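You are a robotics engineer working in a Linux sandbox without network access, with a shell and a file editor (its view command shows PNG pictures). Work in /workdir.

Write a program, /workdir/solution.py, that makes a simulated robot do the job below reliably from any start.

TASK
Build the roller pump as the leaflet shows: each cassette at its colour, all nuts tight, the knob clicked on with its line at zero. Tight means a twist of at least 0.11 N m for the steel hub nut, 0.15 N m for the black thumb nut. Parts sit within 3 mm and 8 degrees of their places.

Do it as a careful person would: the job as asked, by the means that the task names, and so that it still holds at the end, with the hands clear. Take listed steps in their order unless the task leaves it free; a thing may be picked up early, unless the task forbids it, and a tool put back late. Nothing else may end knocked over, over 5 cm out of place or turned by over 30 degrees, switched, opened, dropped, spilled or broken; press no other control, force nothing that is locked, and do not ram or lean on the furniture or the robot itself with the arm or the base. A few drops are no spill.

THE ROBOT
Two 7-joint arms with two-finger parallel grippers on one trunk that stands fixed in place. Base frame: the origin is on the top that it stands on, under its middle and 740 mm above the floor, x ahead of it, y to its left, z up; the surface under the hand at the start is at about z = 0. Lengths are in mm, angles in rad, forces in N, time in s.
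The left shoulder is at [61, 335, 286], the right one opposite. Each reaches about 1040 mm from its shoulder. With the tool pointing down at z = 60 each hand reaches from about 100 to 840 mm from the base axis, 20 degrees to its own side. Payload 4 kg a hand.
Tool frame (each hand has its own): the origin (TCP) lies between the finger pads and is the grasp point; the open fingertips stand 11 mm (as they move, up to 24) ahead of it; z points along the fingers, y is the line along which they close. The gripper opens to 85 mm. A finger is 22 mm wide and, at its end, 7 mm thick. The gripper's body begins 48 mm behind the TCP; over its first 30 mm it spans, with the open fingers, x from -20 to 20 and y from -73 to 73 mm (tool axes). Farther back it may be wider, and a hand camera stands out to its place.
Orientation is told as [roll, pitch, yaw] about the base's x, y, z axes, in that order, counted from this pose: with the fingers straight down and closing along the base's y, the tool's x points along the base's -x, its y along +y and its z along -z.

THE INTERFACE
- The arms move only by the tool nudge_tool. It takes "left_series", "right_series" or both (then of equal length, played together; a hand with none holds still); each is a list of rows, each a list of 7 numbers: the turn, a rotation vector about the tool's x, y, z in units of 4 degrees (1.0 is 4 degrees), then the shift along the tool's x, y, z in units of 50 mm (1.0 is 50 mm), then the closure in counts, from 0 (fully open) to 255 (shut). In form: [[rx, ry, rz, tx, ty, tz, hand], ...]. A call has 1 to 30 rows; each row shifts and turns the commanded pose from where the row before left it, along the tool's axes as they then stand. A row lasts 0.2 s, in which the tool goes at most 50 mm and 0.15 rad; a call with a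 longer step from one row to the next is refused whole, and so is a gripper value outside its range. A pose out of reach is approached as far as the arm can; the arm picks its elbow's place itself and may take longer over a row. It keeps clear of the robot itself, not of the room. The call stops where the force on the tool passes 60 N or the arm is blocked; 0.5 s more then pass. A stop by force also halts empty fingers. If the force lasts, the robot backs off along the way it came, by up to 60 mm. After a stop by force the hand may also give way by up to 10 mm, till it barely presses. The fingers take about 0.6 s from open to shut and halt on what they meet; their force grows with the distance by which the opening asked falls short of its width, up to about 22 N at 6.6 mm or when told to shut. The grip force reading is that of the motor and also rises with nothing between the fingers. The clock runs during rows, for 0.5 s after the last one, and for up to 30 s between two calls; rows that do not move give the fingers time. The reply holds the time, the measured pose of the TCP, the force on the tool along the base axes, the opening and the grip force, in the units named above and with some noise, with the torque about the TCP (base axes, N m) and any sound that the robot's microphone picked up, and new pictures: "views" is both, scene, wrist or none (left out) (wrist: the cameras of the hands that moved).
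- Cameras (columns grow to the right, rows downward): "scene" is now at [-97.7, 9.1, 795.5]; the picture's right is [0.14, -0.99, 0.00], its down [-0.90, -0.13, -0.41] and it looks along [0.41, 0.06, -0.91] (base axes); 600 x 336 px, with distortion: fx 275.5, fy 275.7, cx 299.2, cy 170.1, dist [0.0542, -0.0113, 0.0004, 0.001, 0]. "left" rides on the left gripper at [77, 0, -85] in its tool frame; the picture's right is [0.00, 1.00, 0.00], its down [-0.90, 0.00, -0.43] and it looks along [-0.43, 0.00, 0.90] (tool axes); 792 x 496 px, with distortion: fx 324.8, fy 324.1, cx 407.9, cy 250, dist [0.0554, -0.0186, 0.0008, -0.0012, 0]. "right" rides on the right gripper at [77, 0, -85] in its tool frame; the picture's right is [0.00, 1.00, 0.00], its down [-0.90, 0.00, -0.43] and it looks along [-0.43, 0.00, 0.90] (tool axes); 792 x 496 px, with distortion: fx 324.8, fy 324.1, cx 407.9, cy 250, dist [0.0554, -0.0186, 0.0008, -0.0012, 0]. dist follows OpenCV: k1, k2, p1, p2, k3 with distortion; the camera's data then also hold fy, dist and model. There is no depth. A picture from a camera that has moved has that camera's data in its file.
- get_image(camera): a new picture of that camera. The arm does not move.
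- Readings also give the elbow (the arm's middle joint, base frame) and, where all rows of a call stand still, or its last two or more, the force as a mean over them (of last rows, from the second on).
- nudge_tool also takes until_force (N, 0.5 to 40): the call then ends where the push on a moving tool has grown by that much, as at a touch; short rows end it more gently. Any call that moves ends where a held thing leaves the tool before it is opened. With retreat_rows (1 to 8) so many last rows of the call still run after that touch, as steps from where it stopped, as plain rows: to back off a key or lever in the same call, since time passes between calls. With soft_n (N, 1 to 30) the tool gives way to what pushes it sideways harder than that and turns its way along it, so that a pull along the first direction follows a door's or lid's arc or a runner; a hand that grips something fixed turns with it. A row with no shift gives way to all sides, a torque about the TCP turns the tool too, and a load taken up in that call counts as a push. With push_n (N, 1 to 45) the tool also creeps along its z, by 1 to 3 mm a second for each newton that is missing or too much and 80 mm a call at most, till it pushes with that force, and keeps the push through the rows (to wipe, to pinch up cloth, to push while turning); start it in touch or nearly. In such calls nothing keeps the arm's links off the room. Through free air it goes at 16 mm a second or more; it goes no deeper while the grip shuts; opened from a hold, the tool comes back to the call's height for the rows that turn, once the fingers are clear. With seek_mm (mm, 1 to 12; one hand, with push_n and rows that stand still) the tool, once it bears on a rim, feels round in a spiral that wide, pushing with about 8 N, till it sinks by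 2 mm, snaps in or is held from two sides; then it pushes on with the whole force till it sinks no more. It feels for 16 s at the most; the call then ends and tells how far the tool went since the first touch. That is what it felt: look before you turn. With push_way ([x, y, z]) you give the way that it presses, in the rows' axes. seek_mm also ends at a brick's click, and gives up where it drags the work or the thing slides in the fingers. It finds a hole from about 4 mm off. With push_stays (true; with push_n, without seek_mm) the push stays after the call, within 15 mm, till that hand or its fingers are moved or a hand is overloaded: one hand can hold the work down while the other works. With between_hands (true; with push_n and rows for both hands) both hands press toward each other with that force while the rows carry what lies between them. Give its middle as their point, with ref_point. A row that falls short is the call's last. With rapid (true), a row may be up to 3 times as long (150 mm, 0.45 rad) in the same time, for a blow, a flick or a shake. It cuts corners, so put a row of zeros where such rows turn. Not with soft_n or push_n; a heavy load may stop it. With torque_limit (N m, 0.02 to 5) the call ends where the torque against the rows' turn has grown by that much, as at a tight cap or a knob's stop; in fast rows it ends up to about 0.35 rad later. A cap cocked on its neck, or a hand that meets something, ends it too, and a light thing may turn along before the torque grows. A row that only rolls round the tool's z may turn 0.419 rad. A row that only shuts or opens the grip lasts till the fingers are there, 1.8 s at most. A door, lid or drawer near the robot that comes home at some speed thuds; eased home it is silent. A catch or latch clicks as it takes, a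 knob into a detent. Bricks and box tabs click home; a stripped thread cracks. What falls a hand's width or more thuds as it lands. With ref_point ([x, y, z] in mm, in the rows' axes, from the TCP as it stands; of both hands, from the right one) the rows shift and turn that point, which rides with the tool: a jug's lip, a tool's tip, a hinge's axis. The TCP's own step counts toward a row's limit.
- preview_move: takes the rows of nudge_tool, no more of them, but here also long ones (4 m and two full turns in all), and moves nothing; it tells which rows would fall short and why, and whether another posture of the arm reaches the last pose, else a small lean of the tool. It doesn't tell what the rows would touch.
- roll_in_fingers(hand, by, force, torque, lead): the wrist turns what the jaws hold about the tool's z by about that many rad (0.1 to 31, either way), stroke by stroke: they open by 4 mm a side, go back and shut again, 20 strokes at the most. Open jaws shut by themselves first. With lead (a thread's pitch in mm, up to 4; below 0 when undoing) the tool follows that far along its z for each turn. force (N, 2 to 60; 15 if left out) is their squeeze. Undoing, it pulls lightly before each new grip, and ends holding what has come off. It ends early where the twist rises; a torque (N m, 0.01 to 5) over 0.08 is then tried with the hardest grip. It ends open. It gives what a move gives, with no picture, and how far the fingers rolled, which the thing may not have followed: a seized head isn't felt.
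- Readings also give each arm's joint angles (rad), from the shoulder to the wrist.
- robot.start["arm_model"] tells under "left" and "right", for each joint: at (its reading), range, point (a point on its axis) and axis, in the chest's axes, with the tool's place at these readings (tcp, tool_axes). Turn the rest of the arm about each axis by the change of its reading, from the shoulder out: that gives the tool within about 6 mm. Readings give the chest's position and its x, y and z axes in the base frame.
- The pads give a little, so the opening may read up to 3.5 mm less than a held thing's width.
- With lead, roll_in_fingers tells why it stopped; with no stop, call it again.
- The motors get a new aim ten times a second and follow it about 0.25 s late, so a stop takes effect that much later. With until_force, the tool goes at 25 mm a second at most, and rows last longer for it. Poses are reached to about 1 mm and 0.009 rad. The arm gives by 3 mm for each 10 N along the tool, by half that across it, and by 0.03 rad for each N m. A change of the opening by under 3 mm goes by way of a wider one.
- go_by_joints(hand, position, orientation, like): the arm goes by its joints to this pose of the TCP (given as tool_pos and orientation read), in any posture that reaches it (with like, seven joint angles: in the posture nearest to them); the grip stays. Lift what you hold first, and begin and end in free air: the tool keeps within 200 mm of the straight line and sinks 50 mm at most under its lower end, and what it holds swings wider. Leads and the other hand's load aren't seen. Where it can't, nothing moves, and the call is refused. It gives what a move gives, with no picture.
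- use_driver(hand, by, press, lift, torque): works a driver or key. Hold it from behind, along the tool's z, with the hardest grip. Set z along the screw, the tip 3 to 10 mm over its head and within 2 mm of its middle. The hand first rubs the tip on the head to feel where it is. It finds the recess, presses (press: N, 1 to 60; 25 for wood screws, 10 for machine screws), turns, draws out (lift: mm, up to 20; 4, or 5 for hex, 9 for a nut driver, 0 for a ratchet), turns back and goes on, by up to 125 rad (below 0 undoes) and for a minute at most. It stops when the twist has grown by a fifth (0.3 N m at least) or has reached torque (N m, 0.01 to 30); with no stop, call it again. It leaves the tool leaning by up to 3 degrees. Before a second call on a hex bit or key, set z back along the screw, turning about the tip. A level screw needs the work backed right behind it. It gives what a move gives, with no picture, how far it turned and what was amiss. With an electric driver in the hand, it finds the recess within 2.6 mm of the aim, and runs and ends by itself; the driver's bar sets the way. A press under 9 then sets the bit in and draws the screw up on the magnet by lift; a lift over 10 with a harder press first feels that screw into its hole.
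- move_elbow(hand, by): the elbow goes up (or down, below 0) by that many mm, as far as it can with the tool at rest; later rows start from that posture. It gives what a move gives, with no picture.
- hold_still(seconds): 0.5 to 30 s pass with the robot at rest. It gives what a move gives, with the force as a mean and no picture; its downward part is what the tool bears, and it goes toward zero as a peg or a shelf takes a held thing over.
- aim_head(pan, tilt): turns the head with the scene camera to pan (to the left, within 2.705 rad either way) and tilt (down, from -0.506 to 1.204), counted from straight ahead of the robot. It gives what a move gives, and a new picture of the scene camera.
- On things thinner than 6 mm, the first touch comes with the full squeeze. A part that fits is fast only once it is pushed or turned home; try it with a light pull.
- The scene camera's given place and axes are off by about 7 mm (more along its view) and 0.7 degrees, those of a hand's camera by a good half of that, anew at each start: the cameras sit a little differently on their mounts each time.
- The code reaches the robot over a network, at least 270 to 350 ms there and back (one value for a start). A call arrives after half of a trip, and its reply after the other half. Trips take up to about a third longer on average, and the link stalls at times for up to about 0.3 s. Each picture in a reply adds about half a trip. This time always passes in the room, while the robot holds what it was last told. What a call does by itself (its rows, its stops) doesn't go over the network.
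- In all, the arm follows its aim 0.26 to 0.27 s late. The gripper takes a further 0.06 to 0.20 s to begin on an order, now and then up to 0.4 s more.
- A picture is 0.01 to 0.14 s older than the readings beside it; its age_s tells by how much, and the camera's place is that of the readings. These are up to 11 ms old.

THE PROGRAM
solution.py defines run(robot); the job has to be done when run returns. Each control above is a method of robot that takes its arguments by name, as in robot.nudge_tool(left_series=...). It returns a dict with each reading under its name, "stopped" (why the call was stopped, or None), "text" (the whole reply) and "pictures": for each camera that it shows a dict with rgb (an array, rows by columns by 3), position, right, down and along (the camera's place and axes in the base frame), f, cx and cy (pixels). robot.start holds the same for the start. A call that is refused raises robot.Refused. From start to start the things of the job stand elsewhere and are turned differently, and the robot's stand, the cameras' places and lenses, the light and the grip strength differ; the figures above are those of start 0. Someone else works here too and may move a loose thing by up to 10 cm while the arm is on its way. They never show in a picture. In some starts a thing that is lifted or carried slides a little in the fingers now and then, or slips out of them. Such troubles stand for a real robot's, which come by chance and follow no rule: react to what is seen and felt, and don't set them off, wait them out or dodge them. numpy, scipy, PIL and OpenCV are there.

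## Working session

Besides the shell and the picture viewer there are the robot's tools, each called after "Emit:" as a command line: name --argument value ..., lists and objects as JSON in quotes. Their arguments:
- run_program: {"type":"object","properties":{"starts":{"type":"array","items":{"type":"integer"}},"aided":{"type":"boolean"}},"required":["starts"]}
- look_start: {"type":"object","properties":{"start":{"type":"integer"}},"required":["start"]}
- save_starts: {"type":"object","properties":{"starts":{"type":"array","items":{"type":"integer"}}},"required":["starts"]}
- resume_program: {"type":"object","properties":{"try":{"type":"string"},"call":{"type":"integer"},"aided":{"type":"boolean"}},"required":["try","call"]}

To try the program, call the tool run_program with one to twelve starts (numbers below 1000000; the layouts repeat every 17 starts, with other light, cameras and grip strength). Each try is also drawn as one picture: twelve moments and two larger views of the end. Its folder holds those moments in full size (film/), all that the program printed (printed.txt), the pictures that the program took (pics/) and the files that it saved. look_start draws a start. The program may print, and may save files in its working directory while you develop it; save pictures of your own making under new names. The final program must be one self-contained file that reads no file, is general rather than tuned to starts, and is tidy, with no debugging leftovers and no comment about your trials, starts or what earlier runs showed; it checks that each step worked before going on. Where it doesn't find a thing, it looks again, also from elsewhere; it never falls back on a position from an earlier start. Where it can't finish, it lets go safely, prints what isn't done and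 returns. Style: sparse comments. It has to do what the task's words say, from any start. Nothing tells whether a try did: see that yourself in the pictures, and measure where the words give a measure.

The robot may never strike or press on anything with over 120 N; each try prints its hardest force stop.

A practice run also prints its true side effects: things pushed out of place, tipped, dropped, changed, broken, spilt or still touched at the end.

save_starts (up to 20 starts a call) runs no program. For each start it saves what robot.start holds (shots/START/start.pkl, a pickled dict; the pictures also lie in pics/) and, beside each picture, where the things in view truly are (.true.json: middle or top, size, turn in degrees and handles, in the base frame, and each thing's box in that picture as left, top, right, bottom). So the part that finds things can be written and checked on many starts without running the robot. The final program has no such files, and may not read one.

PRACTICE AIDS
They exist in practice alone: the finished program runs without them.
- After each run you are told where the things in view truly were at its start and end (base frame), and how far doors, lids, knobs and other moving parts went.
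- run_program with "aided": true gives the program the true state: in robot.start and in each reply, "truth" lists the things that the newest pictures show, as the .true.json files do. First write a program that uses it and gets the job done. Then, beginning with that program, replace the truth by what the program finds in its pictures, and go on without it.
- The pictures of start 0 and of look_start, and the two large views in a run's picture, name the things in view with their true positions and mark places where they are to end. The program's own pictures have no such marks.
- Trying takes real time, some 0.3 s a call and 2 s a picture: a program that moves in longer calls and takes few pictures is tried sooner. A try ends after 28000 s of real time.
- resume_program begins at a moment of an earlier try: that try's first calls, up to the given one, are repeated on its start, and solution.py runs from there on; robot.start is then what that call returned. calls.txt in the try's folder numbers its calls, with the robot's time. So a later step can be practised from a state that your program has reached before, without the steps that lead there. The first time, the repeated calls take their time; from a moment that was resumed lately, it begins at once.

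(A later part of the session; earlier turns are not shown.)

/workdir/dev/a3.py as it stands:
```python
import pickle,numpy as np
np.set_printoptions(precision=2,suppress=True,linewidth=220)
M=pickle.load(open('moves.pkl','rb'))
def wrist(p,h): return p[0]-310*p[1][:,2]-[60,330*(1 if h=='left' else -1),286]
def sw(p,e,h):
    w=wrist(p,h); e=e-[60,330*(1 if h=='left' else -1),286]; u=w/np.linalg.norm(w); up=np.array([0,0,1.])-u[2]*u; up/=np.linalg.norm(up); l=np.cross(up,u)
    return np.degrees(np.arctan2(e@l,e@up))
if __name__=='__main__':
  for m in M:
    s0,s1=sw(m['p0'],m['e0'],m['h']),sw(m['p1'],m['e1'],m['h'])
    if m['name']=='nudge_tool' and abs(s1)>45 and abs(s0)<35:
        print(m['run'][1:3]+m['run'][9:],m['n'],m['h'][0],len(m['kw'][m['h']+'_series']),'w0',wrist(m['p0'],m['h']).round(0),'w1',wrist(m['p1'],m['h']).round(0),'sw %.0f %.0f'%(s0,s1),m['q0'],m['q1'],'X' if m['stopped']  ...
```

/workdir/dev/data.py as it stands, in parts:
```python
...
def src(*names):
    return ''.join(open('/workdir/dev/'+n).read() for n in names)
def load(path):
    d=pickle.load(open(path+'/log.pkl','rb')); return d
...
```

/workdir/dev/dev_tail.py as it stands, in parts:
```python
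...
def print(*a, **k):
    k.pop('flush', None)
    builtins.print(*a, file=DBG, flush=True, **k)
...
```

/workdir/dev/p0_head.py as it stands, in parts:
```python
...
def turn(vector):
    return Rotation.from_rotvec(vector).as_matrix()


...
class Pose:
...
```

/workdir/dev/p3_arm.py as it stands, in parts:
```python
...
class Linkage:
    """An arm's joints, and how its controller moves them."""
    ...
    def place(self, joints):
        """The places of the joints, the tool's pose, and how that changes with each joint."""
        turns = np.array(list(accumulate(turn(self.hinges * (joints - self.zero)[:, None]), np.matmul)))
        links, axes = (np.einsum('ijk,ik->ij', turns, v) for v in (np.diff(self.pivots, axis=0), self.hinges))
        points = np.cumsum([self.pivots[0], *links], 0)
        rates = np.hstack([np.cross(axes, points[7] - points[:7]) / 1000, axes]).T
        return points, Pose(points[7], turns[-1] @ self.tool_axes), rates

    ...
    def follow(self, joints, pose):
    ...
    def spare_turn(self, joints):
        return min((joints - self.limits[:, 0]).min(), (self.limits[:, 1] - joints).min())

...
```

```bash
cd /workdir/dev; cat dev_tail.py dev_truth.py x3.py x6.py mock.py t_link.py t_plan.py data.py build.sh
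```

```text
import pickle, time, traceback
np.set_printoptions(precision=2, suppress=True, linewidth=200)
LOG, STATE = [], dict(calls=0, t=0.0, tag='')
BY_NAME = {k.name: k for k in KINDS}
QUICK, ROLLS, TURNS = False, 4, 12.5


import builtins
DBG = open('dbg.txt', 'w')
def print(*a, **k):
    k.pop('flush', None)
    builtins.print(*a, file=DBG, flush=True, **k)
def say(*a):
    builtins.print(*a); print(*a)


def dbg(*a):
    STATE['tag'] = str(a[0])
    print('[%d %.0f]' % (STATE['calls'], STATE['t']), *(('%.2f' % x) if isinstance(x, (float, np.floating)) else x for x in a), flush=True)


class Recorder:
    def __init__(self, robot):
        self._r, self.start, self.Refused = robot, robot.start, robot.Refused

    def __getattr__(self, name):
        def call(**kw):
            STATE['calls'] += 1
            r = getattr(self._r, name)(**kw)
            STATE['t'] = r.get('t', STATE['t'])
            odd = [l for l in r['text'].split('\n') if l and not l.startswith(('t:', 'left_', 'right_', 'chest', 'head', 'left joints', 'right joints', 'every row')) and 'picture' not in l[:30]]
            if odd: print('   <%d %s>' % (STATE['calls'], name), ' | '.join(odd)[:600], flush=True)
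            keep = {k: v for k, v in r.items() if k != 'text'}
            if r.get('pictures'):
                keep['pictures'] = {h: {**p, 'rgb': cv2.imencode('.jpg', p['rgb'], [1, 97, cv2.IMWRITE_JPEG_SAMPLING_FACTOR, cv2.IMWRITE_JPEG_SAMPLING_FACTOR_444])[1]} for h, p in r['pictures'].items()}
            LOG.append((STATE['calls'], name, kw, keep))
            return r
        return call


def pk(p): return None if p is None else (p.pos, p.axes)
def up(p): return None if p is None else Pose(*p)


def snapshot(job):
    b = job.bench
    return dict(calls=STATE['calls'], cams=[(pk(a.camera.mount), a.camera.biases, a.closure) for a in job.arms], drive=pk(b.drive),
                leaflet=pk(b.leaflet), rest=pk(b.rest), turn=b.rotor_turn, filled=[s.filled for s in b.seats],
                loose=[(p.kind.name, pk(p.pose)) for p in b.loose], lies=[p.kind.upright.lies.index(p.kind) for p in b.loose])


def restore(job, s):
    b = job.bench
    STATE['calls'] = s['calls']
    for a, (e, bi, c) in zip(job.arms, s['cams']):
        a.camera.mount, a.camera.biases, a.closure = up(e) if len(e) == 2 else camera_mount(e), bi, c
        a.camera.bias = turn(np.mean(bi, 0))
    b.drive, b.leaflet, b.rest, b.rotor_turn = up(s['drive']), up(s['leaflet']), up(s['rest']), s['turn']
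    for seat, f in zip(b.seats, s['filled']): seat.filled = f
    b.loose = [Part(BY_NAME[n].lies[i], up(p)) for (n, p), i in zip(s['loose'], s.get('lies', [0] * 20))]


SNAPS = []


def checkpoint(job, name):
    SNAPS.append((name, snapshot(job)))
    dbg('CHECKPOINT', name)


def report(job):
    arm = job.last_arm
    dbg('  at', arm.name, arm.pose.pos, np.degrees(yaw_and_lean(arm.pose.axes)[1]), arm.width, arm.force)


def run(robot):
    robot = Recorder(robot)
    try:
        experiment(robot)
    except Exception:
        say(traceback.format_exc()[-400:])
        print(traceback.format_exc())
    print('cpu', time.process_time())
    pickle.dump((LOG, SNAPS), open('log.pkl', 'wb'))


def resume(robot, run, name):
    import glob
    snaps = dict(pickle.load(open(glob.glob('/workdir/runs/%s*/log.pkl' % run)[0], 'rb'))[1])
    job = Job.__new__(Job)
    if 'arm_model' not in robot.start:
        robot.start = {**robot.start, 'arm_model': pickle.load(open('/workdir/shots/0/start.pkl', 'rb'))['arm_model']}
    job.__init__(robot)
    restore(job, snaps[name])
    return job


KIND_OF = {'pump rotor': ROTOR, 'pump roller': ROLLER, 'rotor plate': PLATE, 'blue hose cassette': BLUE,
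           'orange hose cassette': ORANGE, 'pump guard': GUARD, 'steel hub nut': HUB_NUT,
           'black thumb nut': THUMB_NUT, 'speed knob': KNOB}


def truth_pose(t):
    n = t['name']
    P = Pose.level(*t['centre'][:2], t['foot_top_z'][0], np.radians(t['yaw']))
    if 'cassette' in n: return P * Pose([17, 0, 0])
    if n == 'speed knob': return P * Pose.level(0, 0, 0, np.pi / 2)
    if n == 'leaflet': return P * Pose.level(0, 0, 0, np.pi / 2) * Pose([-98, 0, 0])
    if n == 'pump drive': return P * Pose.level(0, 0, 0, np.pi / 2) * Pose([17.02, 0.05, DECK])
    return P


def fill_from_truth(bench, things):
    bench.loose = []
    for t in things:
        n = t['name']
        if n in KIND_OF: bench.loose.append(Part(KIND_OF[n], truth_pose(t)))
        elif n == 'leaflet': bench.leaflet = truth_pose(t)
        elif n == 'pump drive': bench.drive = truth_pose(t)
        elif n == 'guard rest': bench.rest = truth_pose(t)



def experiment(robot):
    global QUICK, ROLLS, TURNS
    QUICK, ROLLS, TURNS = True, 1, 4.0
    job = Job(robot)
    try:
        job.build()
    except Stuck as stuck:
        say('Stuck:', stuck)
    job.withdraw()
    say('open:', [s.kind.name for s in job.bench.seats if not s.filled])


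def true_state(arm, kind, near):
    c = [x for x in arm.reply.get('truth') or [] if KIND_OF.get(x['name']) is kind]
    c.sort(key=lambda x: norm(np.subtract(x['centre'][:2], near[:2])))
    return c and (c[0]['centre'], c[0]['tilt'])


def experiment(robot):
    job = Job(robot)
    job.persist(job.survey)
    bench = job.bench
    rng = np.random.default_rng(int(robot.start['right_tool_pos'][0] * 10))
    checkpoint(job, 'surveyed')
    order = [ROLLER, HUB_NUT, KNOB, PLATE, THUMB_NUT, ROTOR, BLUE, GUARD]
    k0 = int(rng.integers(8))
    result = []
    inspect = job.inspect

    def told(guess):
        inspect(guess)
        dbg('   truth', true_state(job.last_arm, guess.kind.upright, guess.pose.pos))
    job.inspect = told

    def mend():
        for _ in range(8):
            if bench.missing():
                job.find_missing()
                if bench.missing(): raise Stuck('not found')
            odd = [p for p in bench.loose if p.kind not in KINDS or (p.kind is GUARD and not bench.mountings(p))]
            if not odd: return
            beside = [p for p in bench.loose if p not in odd and norm(p.pose.pos - odd[0].pose.pos) < 100]
            if not any(map(job.bring_out, odd + beside)): raise Trouble('no hand can')
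        raise Stuck('rounds')

    def step():
        for arm in job.arms:
            if arm.load: job.set_down(arm)
        mend()

    for kind in (order * 3)[k0:]:
        if STATE['t'] > 560: break
        ways = best_first(g for p in bench.loose if p.kind is kind for g in bench.mountings(p)[:1])
        if not ways: continue
        grasp, t0 = ways[0], STATE['t']
        arm = grasp.arm
        try:
            job.pick(grasp)
            if kind is not GUARD:
                held = Grasp(0, arm, Part(kind, arm.pose * arm.load.pose), arm.load.width, arm.load.pose.inverse())
                spot = next(bench.free_places(held)).pos
                high = rng.uniform(70, 130)
                for yaw in rng.permutation(AROUND):
                    goal = Pose(spot + high * UP, attitude(yaw) @ turn([0, 1.35, 0]))
                    if (clearance(goal, 85, bench.obstacles(arm)) > 15 and arm.spare_reach(goal) > 20
                            and abs(arm.twist(goal) - np.pi) < 2.2 and job.can_reach(arm, goal)):
                        job.go(arm, goal)
                        break
            else:
                arm.move(Pose(arm.pose.out([rng.uniform(-40, 40), rng.uniform(-35, 35), 0]), arm.pose.axes))
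            arm.jaws(arm.width + 14)
            arm.load = None
            job.get_clear(arm)
            dbg('DROPPED', kind.name, arm.pose.pos)
        except Trouble as e:
            dbg('trouble in setup', e)
            job.get_clear(arm)
        n0, t1 = STATE['calls'], STATE['t']
        try:
            job.persist(step)
            result.append('%s %.0fs' % (kind.name, STATE['t'] - t1))
            checkpoint(job, 'mended %d' % len(result))
        except Stuck as e:
            result.append('%s STUCK %s' % (kind.name, e))
            break
    say(result)
    job.withdraw()
"""Kinematic dry run of solution.py with blind fits."""
import sys,pickle,numpy as np,time
from data import *
G={}; exec(open('/workdir/solution.py').read(),G); globals().update({k:v for k,v in G.items() if k in('Pose','turn','FLIP','Rotation','tool_pose','norm','CAM_AXES','wrap','yaw_and_lean')})
from t_plan import layout
i=int(sys.argv[1]); T,S=layout(i); S=dict(S); S['truth']=T
class Robot:
    class Refused(Exception): pass
    start=S
    def __init__(s):
        s.P={h:tool_pose(S,h) for h in('left','right')}; s.w={h:85. for h in s.P}; s.t=0; s.q={h:S[h+'_joint angles'][6] for h in s.P}
    def az(s,h):
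        p=s.P[h].backed(310).pos-[60,330*(1 if h=='left' else -1),0]; return np.arctan2(p[1],p[0])
    def reply(s,pics=()):
        r=dict(stopped=None,text='',t=s.t,truth=T,pictures={})
        for h,P in s.P.items():
            r.update({h+'_tool_pos':P.pos.tolist(),h+'_orientation':Rotation.from_matrix(P.axes@FLIP).as_euler('xyz').tolist(),h+'_width':s.w[h],h+'_force':[0,0,0],h+'_wrist_torque':[0,0,0],h+'_joint angles':[0]*6+[s.q[h]],h+'_elbow':[60,330*(1 if h=='left' else -1),700]})
        for h in pics:
            A=s.P[h].axes@CAM_AXES; r['pictures'][h]={**S['pictures'][h],'right':A[:,0],'down':A[:,1],'along':A[:,2]}
        return r
    def nudge_tool(s,views=None,**kw):
        hs=[]
        for h in s.P:
            rows=kw.get(h+'_series')
            if not rows: continue
            hs.append(h); assert len(rows)<=30
            for r in rows:
                v=np.radians(4)*np.array(r[:3]); d=50*np.array(r[3:6]); assert norm(d)<=50 and (norm(v)<=.15 or not any(r[:2]+r[3:6])),r
                t0=s.az(h)-yaw_and_lean(s.P[h].axes)[0]
                s.P[h]=s.P[h]*Pose(d,turn(v)); s.t+=.2; s.w[h]=85-r[6]/3 if r[6]<255 else Robot.hold
                s.q[h]+=(1 if h=='left' else -1)*wrap(s.az(h)-yaw_and_lean(s.P[h].axes)[0]-t0)
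                if abs(s.q[h])>3.3: print('TWIST',h,s.q[h])
        s.t+=.85
        return s.reply(hs if views else ())
    def preview_move(s,**kw): return dict(text='every row is in reach')
    def roll_in_fingers(s,hand,**kw): s.w[hand]=32; return {**s.reply(),'stopped':'torque asked for'}
    def move_elbow(s,**kw): return s.reply()
    hold=0
G['fit_outline']=lambda V,o,p,start,sp,re,first=None:(np.array(start,float),1.0)
G['locate']=lambda V,k,g,sc,r:(g,1.0,1.0)
tb=G['Bench']([G['Arm'](Robot,'left'),G['Arm'](Robot,'right')]); G['fill_from_truth'](tb,T)
G['find_drive']=lambda V:tb.drive
G['find_leaflet']=lambda c:tb.leaflet
G['search']=lambda c,k,n:[p.pose for p in tb.loose if p.kind is k]
class C:
    def __init__(s,*a): pass
G['Chart']=C
pick=G['Job'].pick
def p2(self,g): Robot.hold=g.width; return pick(self,g)
G['Job'].pick=p2
feel=G['Arm'].feel
G['Arm'].feel=lambda s,g,f,step=4:feel(s,g.raised(6*(f==3)),f,step)
G['Job'].click_on=lambda *a:None
G['Job'].push_home=lambda s,a,g:(a.move(g),True)[1]
G['Job'].start_thread=lambda s,a,seat,g:(a.move(g.raised(6)),True)[1]
import os; os.chdir('/tmp'); t0=time.time(); G['LOG']=type('L',(list,),{'append':lambda s,x:None})(); G['pickle']=type('P',(),{'dump':staticmethod(lambda *a:None)}); G['run'](Robot()); print('cpu',time.time()-t0)
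from data import *
exec(src('p0_head.py','p1_vision.py','p2_parts.py','p3_arm.py'))
np.set_printoptions(precision=2,suppress=True,linewidth=200)
import time
M=pickle.load(open('moves.pkl','rb')); ST=pickle.load(open('/workdir/shots/0/start.pkl','rb'))
K={h:Linkage(ST['arm_model'][h],ST['chest position']) for h in('left','right')}
C=[m for m in M if m['name']=='nudge_tool' and not m['stopped'] and len(m['kw'])==1 and len(m['kw'][m['h']+'_series'])>=6 and m['run'].startswith('013')]
err=[]; t0=time.time(); rows=0
for m in C:
    k=K[m['h']]; q=m['q0']; P=Pose(*m['p0']); spare=9; q6=9
    for r in m['kw'][m['h']+'_series']:
        P=P*Pose(50*np.array(r[3:6]),turn(np.radians(4)*np.array(r[:3]))); q=k.follow(q,P); spare=min(spare,k.spare_turn(q)); q6=min(q6,abs(q[5])); rows+=1
    e=np.abs(q-m['q1']).max(); err.append(e)
    if e>0.15: print(m['run'],m['n'],m['q0'],m['q1'],q,'spare %.2f q6 %.2f'%(spare,q6),'elbow err %.0f'%norm(k.place(q)[0][3]-m['e1']))
print(len(err),np.percentile(err,[50,90,97,99]),(time.time()-t0)/rows*1e3,'ms/row')
from data import *
import json,time
exec(src('p0_head.py','p1_vision.py','p2_parts.py','p3_arm.py','p5_plan.py','dev_truth.py'))
def layout(i):
    if i in STARTS:
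        D=load('../runs/007_start%d'%i); return D[1],D[2]
    T={}
    for c in ('scene','left','right'):
        for t in json.load(open(f'../shots/{i}/pics/000_{c}.true.json'))['things']: T[(t['name'],tuple(t['centre']))]=t
    return list(T.values()),pickle.load(open(f'../shots/{i}/start.pkl','rb'))
if __name__=='__main__':
  L={}
  for i in range(17):
    T,s=layout(i); L[i]=T
    class R: start=s
    arms=[Arm(R,'left'),Arm(R,'right')]
    b=Bench(arms); fill_from_truth(b,T); out=[]; t0=time.time()
    for seat in b.seats:
        c=[(b.plans(p,seat),p) for p in b.loose if p.kind is seat.kind]
        if not c: out.append('MISSING'); continue
        pl,p=max(c,key=lambda c:c[0][0][0] if c[0] else -99)
        if pl: out.append('%s%.0f'%(pl[0][1].name[0].upper(),pl[0][0]))
        else:
            g=b.grasps(p,p.kind.grips,[0.0,*LEANS])
            d=[]
            for a in arms:
                ga=[w for w in g if w[1] is a]
                if ga:
                    w=max(ga,key=lambda w:w[0]-8*norm(yaw_and_lean(w[3].axes)[1])); d.append('%s n%d room%.0f lean%.0f w%d'%(a.name[0],len(ga),w[0],np.degrees(norm(yaw_and_lean(w[3].axes)[1])),w[2].width))
            out.append('[%s %s %s]'%(p.kind.name,p.pose.pos[:2].round(),d))
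        b.loose.remove(p); seat.filled=True
    print(i,' '.join(out),'%.1fs'%(time.time()-t0),flush=True)
  pickle.dump(L,open('layouts.pkl','wb'))
import pickle, glob, sys
def src(*names):
    return ''.join(open('/workdir/dev/'+n).read() for n in names)
def load(path):
    d=pickle.load(open(path+'/log.pkl','rb')); return d
def mont(ims,cols,scale,out='/tmp/a.png'):
    import cv2, numpy as np
    ims=[cv2.resize(np.ascontiguousarray(i),None,fx=scale,fy=scale,interpolation=cv2.INTER_AREA if scale<1 else cv2.INTER_CUBIC) for i in ims]
    while len(ims)%cols: ims.append(np.zeros_like(ims[0]))
    cv2.imwrite(out,np.clip(np.vstack([np.hstack(ims[i:i+cols]) for i in range(0,len(ims),cols)]),0,255).astype(np.uint8)[:,:,::-1])

def dataset(n,G,calibrated=True):
    """views [(tag,hand,View)], truth, drive pose, start"""
    import pickle
    D=load('/workdir/runs/007_start%d'%n); C=pickle.load(open('/workdir/dev/calcache.pkl','rb'))[n]
    cams={h:G['Camera']() for h in ('left','right')}
    if calibrated:
        for h in cams: cams[h].mount=G['camera_mount'](C[h][0])
    return [(t,h,G['View'](r,h,cams[h])) for t,h,r in D[0]],D[1],G['Pose'].level(*C['left'][1],C['left'][2]),D[2]
STARTS=[1,2,4,6,7,8,9,10,12,13,14,16]
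def draw(v,pts,col=(255,0,0),im=None,s=1):
    import cv2,numpy as np
    im=np.ascontiguousarray(v.rgb.astype(np.uint8)) if im is None else im
    for u in v.project(pts): cv2.circle(im,(int(round((u[0]+.5)*s-.5)),int(round((u[1]+.5)*s-.5))),1 if s==1 else 1,col,-1)
    return im

def log(run):
    import cv2
    L,S=pickle.load(open(glob.glob('/workdir/runs/%s*/log.pkl'%run)[0],'rb'))
    for n,name,kw,r in L:
        for h,p in (r.get('pictures') or {}).items():
            p['rgb']=cv2.imdecode(p['rgb'],1)
    return L,S
def pics(L): return {n:(h,r) for n,name,kw,r in L for h in (r.get('pictures') or {})}

def case_views(c,G):
    import cv2, numpy as np
    out=[]
    for h,r in c['views']:
        e,bi,_=c['snap']['cams'][h=='right']
        cam=G['Camera'](); cam.mount=G['Pose'](*e); cam.biases=list(bi)*8; cam.bias=G['turn'](np.mean(bi,0))
        r={**r,'pictures':{h:{**r['pictures'][h],'rgb':cv2.imdecode(r['pictures'][h]['rgb'],1)}}}
        out.append(G['View'](r,h,cam))
    return out
def crop(v,pt,half_mm,size=192,im=None):
    import cv2, numpy as np
    pt=np.array(pt,float); u=v.project(pt[None])[0]; s=size/(2*half_mm*v.lens[0,0]/v.eye.into(pt)[2])
    M=np.array([[s,0,size/2-s*u[0]],[0,s,size/2-s*u[1]]])
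    return cv2.warpAffine(v.rgb if im is None else im,M,(size,size),flags=cv2.INTER_CUBIC),M
#!/bin/bash
# build.sh experiment.py  -> dev solution
cd /workdir/dev
cat $(ls p[0-9]_*.py) dev_truth.py dev_tail.py $1 > ../solution.py
python -m pyflakes ../solution.py 2>/dev/null; python -c "import ast;ast.parse(open('/workdir/solution.py').read())"
```

```bash
cd /workdir/dev; python t_link.py | cut -c1-230 | tail -n 40; python - <<'E'
import pickle,numpy as np
S=pickle.load(open('/workdir/shots/0/start.pkl','rb'))
print(S['arm_model']['left']['range']); print(S['arm_model']['right']['range'])
M=pickle.load(open('moves.pkl','rb')); print(len(M), M[0].keys())
E
```

```text
013_start10 151 [ 0.98  1.1   0.72  2.38  0.55  0.8  -2.71] [ 0.94 -0.46  1.24  2.12  0.47  1.22 -0.64] [ 0.67 -0.22  1.23  2.12  0.23  1.11 -0.29] spare 0.06 q6 0.80 elbow err 107
013_start10 161 [-0.63  0.28  0.33  2.36 -0.17  0.53  1.61] [-2.66  1.2  -0.29  2.18 -0.56  0.93  3.02] [-2.02  1.24  0.53  2.2  -0.97  1.52  3.64] spare -0.58 q6 0.70 elbow err 248
013_start10 170 [-2.83  1.01 -0.63  2.31 -0.49  0.9   2.7 ] [-2.87  0.25 -0.58  2.15 -0.74  1.73  2.5 ] [-3.12  0.32 -0.91  2.14 -0.71  1.64  2.4 ] spare -0.06 q6 0.99 elbow err 40
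013_start10 182 [ 0.68  0.76  0.61  2.2   0.42  0.93 -2.53] [-1.38  0.52 -0.02  2.05 -0.39  1.01 -0.44] [-1.15  0.53  0.3   2.06 -0.52  1.08 -0.28] spare 0.12 q6 0.52 elbow err 48
013_start10 193 [-1.38  0.34 -0.53  2.32  0.33  0.55  1.12] [ 0.85  0.95  0.81  2.28  0.17  0.71 -2.31] [ 0.59  0.83  0.42  2.27  0.54  0.83 -2.76] spare 0.07 q6 0.48 elbow err 100
013_start10 202 [ 0.65  0.72  0.54  2.28  0.51  0.9  -2.62] [-1.46  0.61 -0.07  1.97 -0.38  1.11 -0.38] [-1.24  0.61  0.23  1.98 -0.51  1.18 -0.23] spare 0.09 q6 0.52 elbow err 53
013_start10 229 [ 1.78  1.01  0.54  2.22  0.76  1.   -2.82] [ 0.51  0.09  0.1   1.97 -0.01  1.08  0.01] [ 0.85  0.09  0.47  1.97 -0.05  1.09  0.07] spare 0.25 q6 0.93 elbow err 12
013_start12 129 [ 1.19  1.04 -0.11  0.71  0.09  1.39 -0.08] [ 1.    1.08  0.08  2.09  0.1  -1.39 -0.07] [ 1.11  1.1   0.23  2.1   0.09 -1.4  -0.21] spare 0.43 q6 0.00 elbow err 43
013_start12 134 [ 0.98  0.95  0.07  2.32  0.12 -1.48 -0.04] [ 0.93  0.83 -0.14  0.78  0.11  1.53 -0.06] [ 0.87  0.85 -0.31  0.78  0.23  1.54 -0.11] spare 0.24 q6 0.14 elbow err 18
013_start13 45 [ 1.14  0.68 -0.27  1.49  0.21  1.   -0.95] [-1.39  1.36 -0.81  1.98 -0.36  0.85  2.43] [-1.05  1.14 -0.3   1.99 -0.84  1.16  2.94] spare 0.12 q6 0.60 elbow err 161
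013_start13 50 [-0.91  1.11 -0.11  2.   -0.95  1.29  3.06] [-1.16  1.01 -0.31  1.92 -0.73  1.33  2.79] [-0.99  0.97 -0.06  1.93 -0.84  1.47  2.93] spare 0.01 q6 1.32 elbow err 61
013_start14 66 [ 1.17  0.26  0.18  2.22 -0.07  0.66  0.11] [-0.26  1.15 -0.61  2.03 -0.6   1.01  2.66] [-0.14  1.08 -0.43  2.03 -0.74  1.12  2.81] spare 0.24 q6 0.64 elbow err 53
013_start14 89 [ 0.46  0.51  0.24  1.81 -0.16  0.84  0.12] [ 1.75  1.52  1.08  1.98  0.2   0.55 -2.11] [ 1.81  1.64  1.21  1.98 -0.16  0.55 -1.77] spare 0.44 q6 0.39 elbow err 58
013_start14 124 [ 1.63  1.33  1.01  2.13  0.73  0.36 -2.52] [-0.2   0.69 -0.54  1.64  0.42  0.93 -0.48] [-0.06  0.64 -0.29  1.64  0.21  0.89 -0.31] spare 0.37 q6 0.28 elbow err 42
013_start14 142 [-1.03  0.81 -0.68  2.2  -0.69  0.95  2.21] [ 0.41  0.31  0.08  2.22 -0.04  0.61  0.5 ] [ 0.23  0.32 -0.14  2.22  0.08  0.61  0.36] spare 0.27 q6 0.58 elbow err 24
013_start14 163 [-0.48  1.26 -0.49  2.11 -0.98  0.86  3.03] [-0.73  1.11 -0.67  2.09 -0.7   0.94  2.67] [-0.58  1.03 -0.45  2.1  -0.86  1.09  2.85] spare 0.06 q6 0.92 elbow err 65
013_start14 204 [ 1.13  0.75 -0.55  1.49  0.43  1.02 -0.6 ] [ 1.75  1.09  0.01  1.67  1.32  1.42 -2.76] [ 1.99  1.12  0.38  1.69  1.11  1.16 -2.66] spare 0.39 q6 1.01 elbow err 88
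013_start16 120 [ 0.7   0.44 -0.02  1.93  0.01  0.78  0.58] [ 1.77  1.18  0.48  1.86  0.87  1.07 -2.74] [ 2.12  1.49  1.08  1.87  0.13  0.77 -2.05] spare 0.49 q6 0.62 elbow err 193
013_start16 200 [-0.21  0.82 -0.5   2.13 -0.56  0.87  2.59] [ 1.49  0.33  0.53  2.22 -0.28  0.65  0.29] [ 1.21  0.31  0.18  2.22 -0.09  0.62  0.08] spare 0.25 q6 0.58 elbow err 38
013_start16 215 [ 1.66  0.54  0.38  1.76 -0.24  0.89  0.37] [-0.3   1.63 -1.17  2.28 -0.37  0.07  2.27] [ 0.12  1.13 -0.49  2.29 -1.53  0.89  3.33] spare -0.28 q6 0.40 elbow err 266
013_start16 221 [-0.38  1.34 -0.99  2.29 -0.87  0.4   2.73] [ 1.22  0.28  0.05  1.72 -0.02  1.15  0.04] [ 0.93  0.3  -0.34  1.71  0.11  1.15 -0.11] spare 0.21 q6 0.38 elbow err 37
013_start16 362 [-0.01  0.58 -0.    2.07 -1.21  0.63 -0.85] [ 0.12  1.12  0.47  2.09 -1.8   1.8   3.04] [-0.48  1.12 -0.34  2.07 -1.59  1.1   3.14] spare -0.09 q6 0.63 elbow err 221
013_start16 371 [ 0.22  1.42  0.63  1.99 -1.95  2.05  3.06] [ 0.21  1.42  0.65  1.98 -1.92  2.06  3.06] [ 0.16  1.2   0.84  2.12 -1.69  2.16  3.04] spare -0.12 q6 2.09 elbow err 92
013_start16 372 [ 0.21  1.42  0.65  1.98 -1.92  2.06  3.06] [ 1.04  0.81  1.34  1.37 -0.78  1.54  0.61] [ 1.07  0.9   1.51  1.38 -0.9   1.64  0.7 ] spare 0.07 q6 1.38 elbow err 41
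013_start2 89 [ 0.6   0.54 -0.43  1.83  0.29  0.85  1.46] [ 1.77  1.12  0.1   1.64  0.84  1.55 -2.78] [ 2.2   1.3   0.83  1.67  0.33  1.21 -2.28] spare 0.63 q6 0.83 elbow err 186
013_start2 207 [ 0.48  0.46 -0.07  1.92  0.04  0.77 -0.02] [ 1.83  1.3   0.76  2.07  0.88  0.68 -2.78] [ 2.    1.48  1.04  2.08  0.36  0.48 -2.28] spare 0.35 q6 0.38 elbow err 102
013_start2 213 [ 1.71  0.99  0.39  2.05  1.01  1.13 -2.85] [ 0.29  0.34 -0.47  1.68  0.16  1.16 -0.15] [ 0.58  0.3  -0.07  1.69  0.02  1.15 -0.02] spare 0.36 q6 0.94 elbow err 41
013_start4 48 [-0.28  1.12 -0.69  2.14 -0.64  0.92  2.65] [ 0.95  0.14 -0.2   1.9   0.03  1.09 -0.02] [ 0.75  0.16 -0.45  1.89  0.08  1.1  -0.09] spare 0.33 q6 0.90 elbow err 12
013_start8 44 [ 0.03  0.24  0.26  2.27 -0.1   0.64  0.04] [ 1.63  1.46  1.1   2.25 -0.02  0.65 -1.99] [ 1.48  1.27  0.85  2.25  0.43  0.72 -2.5 ] spare 0.12 q6 0.52 elbow err 104
013_start8 85 [1.18 0.49 0.69 2.19 0.13 0.82 0.92] [-0.67  0.87 -0.03  1.99 -0.86  1.25  2.88] [-0.54  0.87  0.17  2.   -0.94  1.36  2.97] spare 0.09 q6 0.61 elbow err 45
013_start8 109 [ 0.99  1.22  0.53  2.33  0.81  0.75 -3.03] [ 1.23  1.07  0.69  2.27  0.54  0.92 -2.67] [ 1.07  1.    0.47  2.27  0.68  1.04 -2.88] spare 0.06 q6 0.83 elbow err 63
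013_start8 155 [ 1.45  1.16  1.    2.23  1.    0.25 -2.63] [-0.41  0.68 -0.64  1.64  0.48  0.98 -0.39] [-0.24  0.62 -0.35  1.65  0.25  0.92 -0.19] spare 0.29 q6 0.22 elbow err 52
013_start9 44 [-0.6   0.31  0.07  2.15 -0.04  0.68  0.17] [-2.24  1.55 -0.94  2.08 -0.08  0.64  2.21] [-2.1   1.38 -0.71  2.09 -0.52  0.73  2.66] spare 0.24 q6 0.54 elbow err 92
013_start9 107 [-2.01  1.1  -0.45  1.95 -0.62  1.1   2.7 ] [-0.37  0.38  0.48  2.14 -0.29  0.68  0.52] [-0.54  0.36  0.23  2.14 -0.13  0.65  0.35] spare 0.32 q6 0.61 elbow err 30
013_start9 122 [ 0.7   0.46 -0.28  1.95  0.18  0.76 -0.58] [ 1.78  1.08  0.32  1.8   0.85  1.3  -2.74] [ 1.89  1.12  0.49  1.81  0.75  1.19 -2.64] spare 0.42 q6 0.76 elbow err 44
013_start9 222 [-0.63  1.1  -0.21  1.02 -0.42  1.41  2.21] [ 1.18  0.56  1.08  2.37 -0.27 -0.04 -0.55] [ 1.17  0.55  1.08  2.36 -0.09 -0.03 -0.72] spare 0.17 q6 0.03 elbow err 7
013_start9 225 [ 0.62  0.38  0.29  2.35 -1.46 -0.42  0.66] [-2.25  0.1  -0.93  1.77 -3.06 -1.31  3.05] [-0.69  0.03  0.74  1.81 -3.16 -1.31  3.18] spare -0.25 q6 0.34 elbow err 39
013_start9 230 [-0.77  0.78 -0.6   1.66 -3.05 -0.73  1.31] [-0.61  1.1  -0.99  0.76 -2.61 -1.74  2.07] [-0.58  1.04 -0.76  0.79 -2.79 -1.68  2.15] spare 0.04 q6 0.85 elbow err 29
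013_start9 232 [-0.61  1.1  -0.99  0.76 -2.61 -1.74  2.07] [-0.67  1.33 -2.    0.65 -1.92 -2.05  3.06] [-0.87  1.51 -1.52  0.89 -2.35 -1.55  4.7 ] spare -1.65 q6 1.55 elbow err 111
629 [0.02 0.08 0.37 0.74] 1.0604101311219023 ms/row
[[-3.05433, 3.05433], [-2.19911, 2.19911], [-3.05433, 3.05433], [0.03491, 2.53073], [-3.05433, 3.05433], [-2.04204, 2.04204], [-3.05433, 3.05433]]
[[-3.05433, 3.05433], [-2.19911, 2.19911], [-3.05433, 3.05433], [0.03491, 2.53073], [-3.05433, 3.05433], [-2.04204, 2.04204], [-3.05433, 3.05433]]
10762 dict_keys(['run', 'n', 'name', 'h', 'kw', 'q0', 'q1', 'p0', 'p1', 'e0', 'e1', 'stopped', 'dt'])
```

```bash
cd /workdir/dev; cat > t_link2.py <<'E'
from data import *
exec(src('p0_head.py','p1_vision.py','p2_parts.py','p3_arm.py'))
np.set_printoptions(precision=2,suppress=True,linewidth=200)
import time
M=pickle.load(open('moves.pkl','rb')); ST=pickle.load(open('/workdir/shots/0/start.pkl','rb'))
K={h:Linkage(ST['arm_model'][h],ST['chest position']) for h in('left','right')}
C=[m for m in M if m['name']=='nudge_tool' and not m['stopped'] and len(m['kw'])==1 and len(m['kw'][m['h']+'_series'])>=6 and m['run'].startswith('013')]
def sim(m,margin,gain):
    k=K[m['h']]; q=m['q0']; P=Pose(*m['p0']); near=9
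    rows=m['kw'][m['h']+'_series']
    for r in rows+[[0]*7]*2:
        P=P*Pose(50*np.array(r[3:6]),turn(np.radians(4)*np.array(r[:3]))); q=k.follow(q,P); near=min(near,k.spare_turn(q))
        if gain:
            g=np.maximum(0,k.limits[:,0]+margin-q)-np.maximum(0,q-k.limits[:,1]+margin)
            if g.any():
                n=np.linalg.svd(k.place(q)[2])[2][-1]
                q=q+gain*n*(n@g)
    return k.follow(q,P),near
base=[sim(m,0,0) for m in C]
E=np.array([np.abs(q-m['q1']).max() for (q,_),m in zip(base,C)])
near=np.array([n for _,n in base])
for lo,hi in((-9,0),(0,.1),(.1,.2),(.2,.3),(.3,.4),(.4,.5),(.5,.7),(.7,9)):
    s=(near>lo)&(near<=hi); print(lo,hi,s.sum(),np.percentile(E[s],[50,75,90,97]))
sel=[m for m,n,e in zip(C,near,E) if (0<n<0.45 and e>0.05)][:90]
for margin in (0.25,0.35,0.5):
    for gain in (0,0.3,1,2):
        e=[np.abs(sim(m,margin,gain)[0]-m['q1']).max() for m in sel]; print(margin,gain,np.percentile(e,[25,50,75,90]),np.mean(e))
E
python t_link2.py
```

```text
-9 0 9 [0.8  1.15 1.65 1.66]
0 0.1 16 [0.22 0.26 0.33 0.41]
0.1 0.2 39 [0.02 0.08 0.21 0.51]
0.2 0.3 49 [0.02 0.04 0.31 0.42]
0.3 0.4 172 [0.02 0.02 0.04 0.23]
0.4 0.5 87 [0.02 0.02 0.05 0.16]
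0.5 0.7 167 [0.02 0.03 0.05 0.09]
0.7 9 90 [0.01 0.02 0.03 0.05]
0.25 0 [0.1  0.21 0.34 0.45] 0.2283051943987783
0.25 0.3 [0.09 0.17 0.34 0.46] 0.21971621717559037
0.25 1 [0.08 0.16 0.35 0.45] 0.20869080912720964
0.25 2 [0.06 0.16 0.34 0.41] 0.2025608163809005
0.35 0 [0.1  0.21 0.34 0.45] 0.2283051943987783
0.35 0.3 [0.08 0.16 0.35 0.45] 0.2104961859158467
0.35 1 [0.06 0.16 0.35 0.39] 0.1987795580297684
0.35 2 [0.06 0.16 0.3  0.4 ] 0.1998241281628491
0.5 0 [0.1  0.21 0.34 0.45] 0.2283051943987783
0.5 0.3 [0.06 0.16 0.34 0.41] 0.19902888638531163
0.5 1 [0.1  0.21 0.29 0.4 ] 0.21259865855094576
0.5 2 [0.12 0.21 0.34 0.42] 0.22927369962501448
```

```bash
cd /workdir/dev; cat a9.py a7.py a10.py t_id.py t_sus.py; python - <<'E'
import pickle,numpy as np
L=pickle.load(open('layouts.pkl','rb'))
for i,T in L.items():
    d=[t for t in T if t['name']=='pump drive'][0]; l=[t for t in T if t['name']=='leaflet']
    print(i,np.round(d['centre']),round(d['yaw']), l and (np.round(l[0]['centre']),round(l[0]['yaw'])))
E
```

```text
import sys,glob,numpy as np,pickle,cv2
from data import *
np.set_printoptions(precision=1,suppress=True,linewidth=220)
G={'dbg':lambda *a:None}; exec(src('p0_head.py','p1_vision.py','p2_parts.py','p3_arm.py','p4_search.py','p5_plan.py'),G)
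def survey_views(run,count=7):
    L,S=log(run); cams={h:G['Camera']() for h in('left','right')}
    V=[G['View'](r,h,cams[h]) for n,(h,r) in pics(L).items()][:count]
    return V,S[0][1]
if __name__=='__main__':
  ims=[]
  for s in (1,2,7,8,13,16):
    V,snap=survey_views('013_start%d/..//013_start%d'%(s,s))
    d=snap['drive'][0]
    grid=G['level_grid']((400,d[1]),(500,900),5.0)
    free=np.zeros(grid.shape[:2]); seen=free.copy()
    for v in V:
        sh=v.shows(grid,[])&(np.linalg.norm(grid-v.eye.pos,axis=-1)<900)
        t=G['likeness'](v.sample(v.project(grid),v.tint),0,[0.5,0.04,0.04])
        free=np.maximum(free,cv2.blur(t,(3,3))*sh); seen=np.maximum(seen,sh)
    im=np.dstack([free*255,free*255,np.maximum(free,0.4*seen)*255])
    i=int((d[0]+440+100)/5); im[i]=(255,0,0); im[:,int((900+780)/5)]=(255,0,0); im[:,int((900+700)/5)]=(0,255,0);im[:,int((900-700)/5)]=(0,255,0)
    ims.append(im[::-1,::-1])
  mont(ims,2,1.7)
import sys,glob,numpy as np,pickle,json
from data import *
np.set_printoptions(precision=1,suppress=True,linewidth=220)
G={}; exec(src('p0_head.py','p1_vision.py','p2_parts.py','dev_truth.py'),G)
for d in sorted(glob.glob('/workdir/runs/%s_start*'%sys.argv[1])):
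    L,S=pickle.load(open(d+'/log.pkl','rb')); s=S[0][1]
    T={}
    for n,name,kw,r in L:
        if n>s['calls']: break
        for t in r.get('truth') or []:
            T[(t['name'],round(t['centre'][0]/12),round(t['centre'][1]/12))]=t
    parts=[t for t in T.values() if t['name'] in G['KIND_OF']]
    msg=[]; used=set()
    for n,p in s['loose']:
        c=[(np.linalg.norm(G['truth_pose'](t).pos[:2]-p[0][:2]),i) for i,t in enumerate(parts) if G['KIND_OF'][t['name']].name==n]
        e,i=min(c)
        if e>2.5: msg.append('%s at %s off %.1f'%(n,p[0],e))
        if e<10: used.add(i)
    msg+=['MISSED %s %s'%(t['name'],t['centre']) for i,t in enumerate(parts) if i not in used]
    print(d[-8:],len(s['loose']),s['calls'],msg)
from a3 import *
def off(p,e,h):
    w=wrist(p,h); e=e-[60,330*(1 if h=='left' else -1),286]; u=w[:2]/np.linalg.norm(w[:2]); return u[0]*e[1]-u[1]*e[0]
if __name__=='__main__':
  C=[m for m in M if m['name']=='move_elbow' and m['run'].startswith('013')]
  for m in C[::2]:
    print(m['run'][9:],m['n'],'off %.0f %.0f sw %.0f %.0f dz %.0f dt %.1f'%(off(m['p0'],m['e0'],m['h']),off(m['p1'],m['e1'],m['h']),sw(m['p0'],m['e0'],m['h']),sw(m['p1'],m['e1'],m['h']),m['e1'][2]-m['e0'][2],m['dt']),m['q0'],m['q1']-m['q0'],'%.2f'%np.linalg.norm(m['q1']-m['q0']))
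from data import *
exec(src('p0_head.py','p1_vision.py','p2_parts.py','p3_arm.py','p4_search.py','dev_truth.py'))
np.set_printoptions(precision=1,suppress=True,linewidth=200)
def dbg(*a): pass
import time
BY={k.name:k for k in KINDS}
cases=pickle.load(open('cases.pkl','rb'))
ims=[]
for i,c in enumerate(cases):
    if c['kind']!='guard': continue
    vs=case_views(c,globals()); t=c['truth']; t0=time.time()
    for views in (vs[:1],vs[1:]):
      if not views: continue
      for off in ((3,-2),(-8,6)):
        spot=np.array([t['centre'][0]+off[0],t['centre'][1]+off[1],0.]); t0=time.time()
        p,e=identify(views,GUARD,spot,[],14)
        print(i,len(views),t['tilt'],'%.2f'%e,p.pose.out([0,0,3])-t['centre'],np.degrees(np.arccos(p.pose.axes[2,2])).round(1),'low %.1f'%p.pose.out(GUARD.body)[:,2].min(),'%.1fs'%(time.time()-t0))
    v=views[-1] if views else vs[0]; im,M=crop(v,t['centre'],90,320); im=np.ascontiguousarray(im.clip(0,255).astype(np.uint8))
    for u in v.project(p.pose.out(p.kind.solid(p.pose.into(v.eye.pos))[::2,:3])): im[tuple(np.clip(np.round(M@[*u,1]),0,319).astype(int)[::-1])]=(255,255,0)
    ims.append(im)
mont(ims,4,1)
from data import *
exec(src('p0_head.py','p1_vision.py','p2_parts.py','p3_arm.py','p4_search.py','p5_plan.py','dev_truth.py'))
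np.set_printoptions(precision=1,suppress=True,linewidth=200)
def dbg(*a): pass
import time, multiprocessing as mp
cv2.setNumThreads(1)
BY={k.name:k for k in KINDS}
cases=pickle.load(open('cases.pkl','rb'))
class R: start=pickle.load(open('/workdir/shots/0/start.pkl','rb'))
def bench_of(c):
    b=Bench([Arm(R,'left'),Arm(R,'right')]); s=c['snap']; up=lambda p:Pose(*p)
    b.drive,b.leaflet,b.rest=up(s['drive']),up(s['leaflet']),up(s['rest'])
    for h,r in c['views'][:1]:
        for t in r['truth']:
            if t['name'] in KIND_OF and norm(np.subtract(t['centre'],c['truth']['centre']))>3: b.loose.append(Part(KIND_OF[t['name']],truth_pose(t)))
    b.missing=lambda:[BY[c['kind']]]
    return b
def one(i):
    c=cases[i]; t=c['truth']; vs=case_views(c,globals()); b=bench_of(c); t0=time.time()
    deck=t['centre'][2]>55
    out=b.suspects(vs[1:] if deck and len(vs)>1 else vs[:1],deck)
    d=[norm(p.pose.pos[:2]-t['centre'][:2])<(22 if 'cass' in c['kind'] else 9) for e,p in out]
    true=max([e for (e,p),k in zip(out,d) if k],default=-1); false=max([e for (e,p),k in zip(out,d) if not k],default=0)
    shown=vs[0].shows(np.array([t['centre']],float),b.screens())[0]
    return i,c['kind'],t['tilt'],deck,shown,round(norm(vs[0].eye.pos-t['centre'])),round(true,2),round(false,2),round(time.time()-t0,1)
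if __name__=='__main__':
    import os; print(os.cpu_count())
    with mp.Pool(4) as P: res=P.map(one,range(len(cases)))
    for k in BY:
        rs=[r for r in res if r[1]==k]
        print(k,'| true',' '.join('%s%.2f%s'%('D' if r[3] else '',r[6],'' if r[4] else 'h')+('(%d)'%r[2] if r[2]>3 else '') for r in sorted(rs,key=lambda r:r[6])),'| false',sorted(float(r[7]) for r in rs)[-4:],'cpu',max(r[8] for r in rs))
    print([r for r in res if r[6]<0.2 and r[4]])
0 [323.   0.  54.] -90 (array([566., -59., 133.]), -94)
1 [273. -50.  54.] -90 (array([ 535., -101.,  133.]), -103)
2 [ 323. -200.   54.] -90 (array([ 573., -330.,  133.]), -76)
3 [323.   0.  54.] -90 (array([599., -48., 133.]), -105)
4 [ 273. -150.   54.] -90 (array([ 536., -110.,  133.]), -101)
5 [323.   0.  54.] -90 (array([579., -91., 133.]), -72)
6 [ 273. -150.   54.] -90 (array([ 505., -212.,  133.]), -92)
7 [323.   0.  54.] -90 (array([547., 103., 133.]), -91)
8 [273. -50.  54.] -90 (array([520., -77., 133.]), -73)
9 [ 323. -200.   54.] -90 (array([ 564., -190.,  133.]), -77)
10 [ 323. -200.   54.] -90 (array([ 593., -167.,  133.]), -98)
11 [323. -50.  54.] -90 (array([560., -71., 133.]), -78)
12 [ 323. -100.   54.] -90 (array([602., -78., 133.]), -100)
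13 [223.   0.  54.] -90 (array([454., -39., 133.]), -92)
14 [ 323. -100.   54.] -90 (array([ 550., -141.,  133.]), -89)
15 [273.   0.  54.] -90 (array([531.,   5., 133.]), -89)
16 [ 323. -200.   54.] -90 (array([ 556., -222.,  133.]), -92)
```

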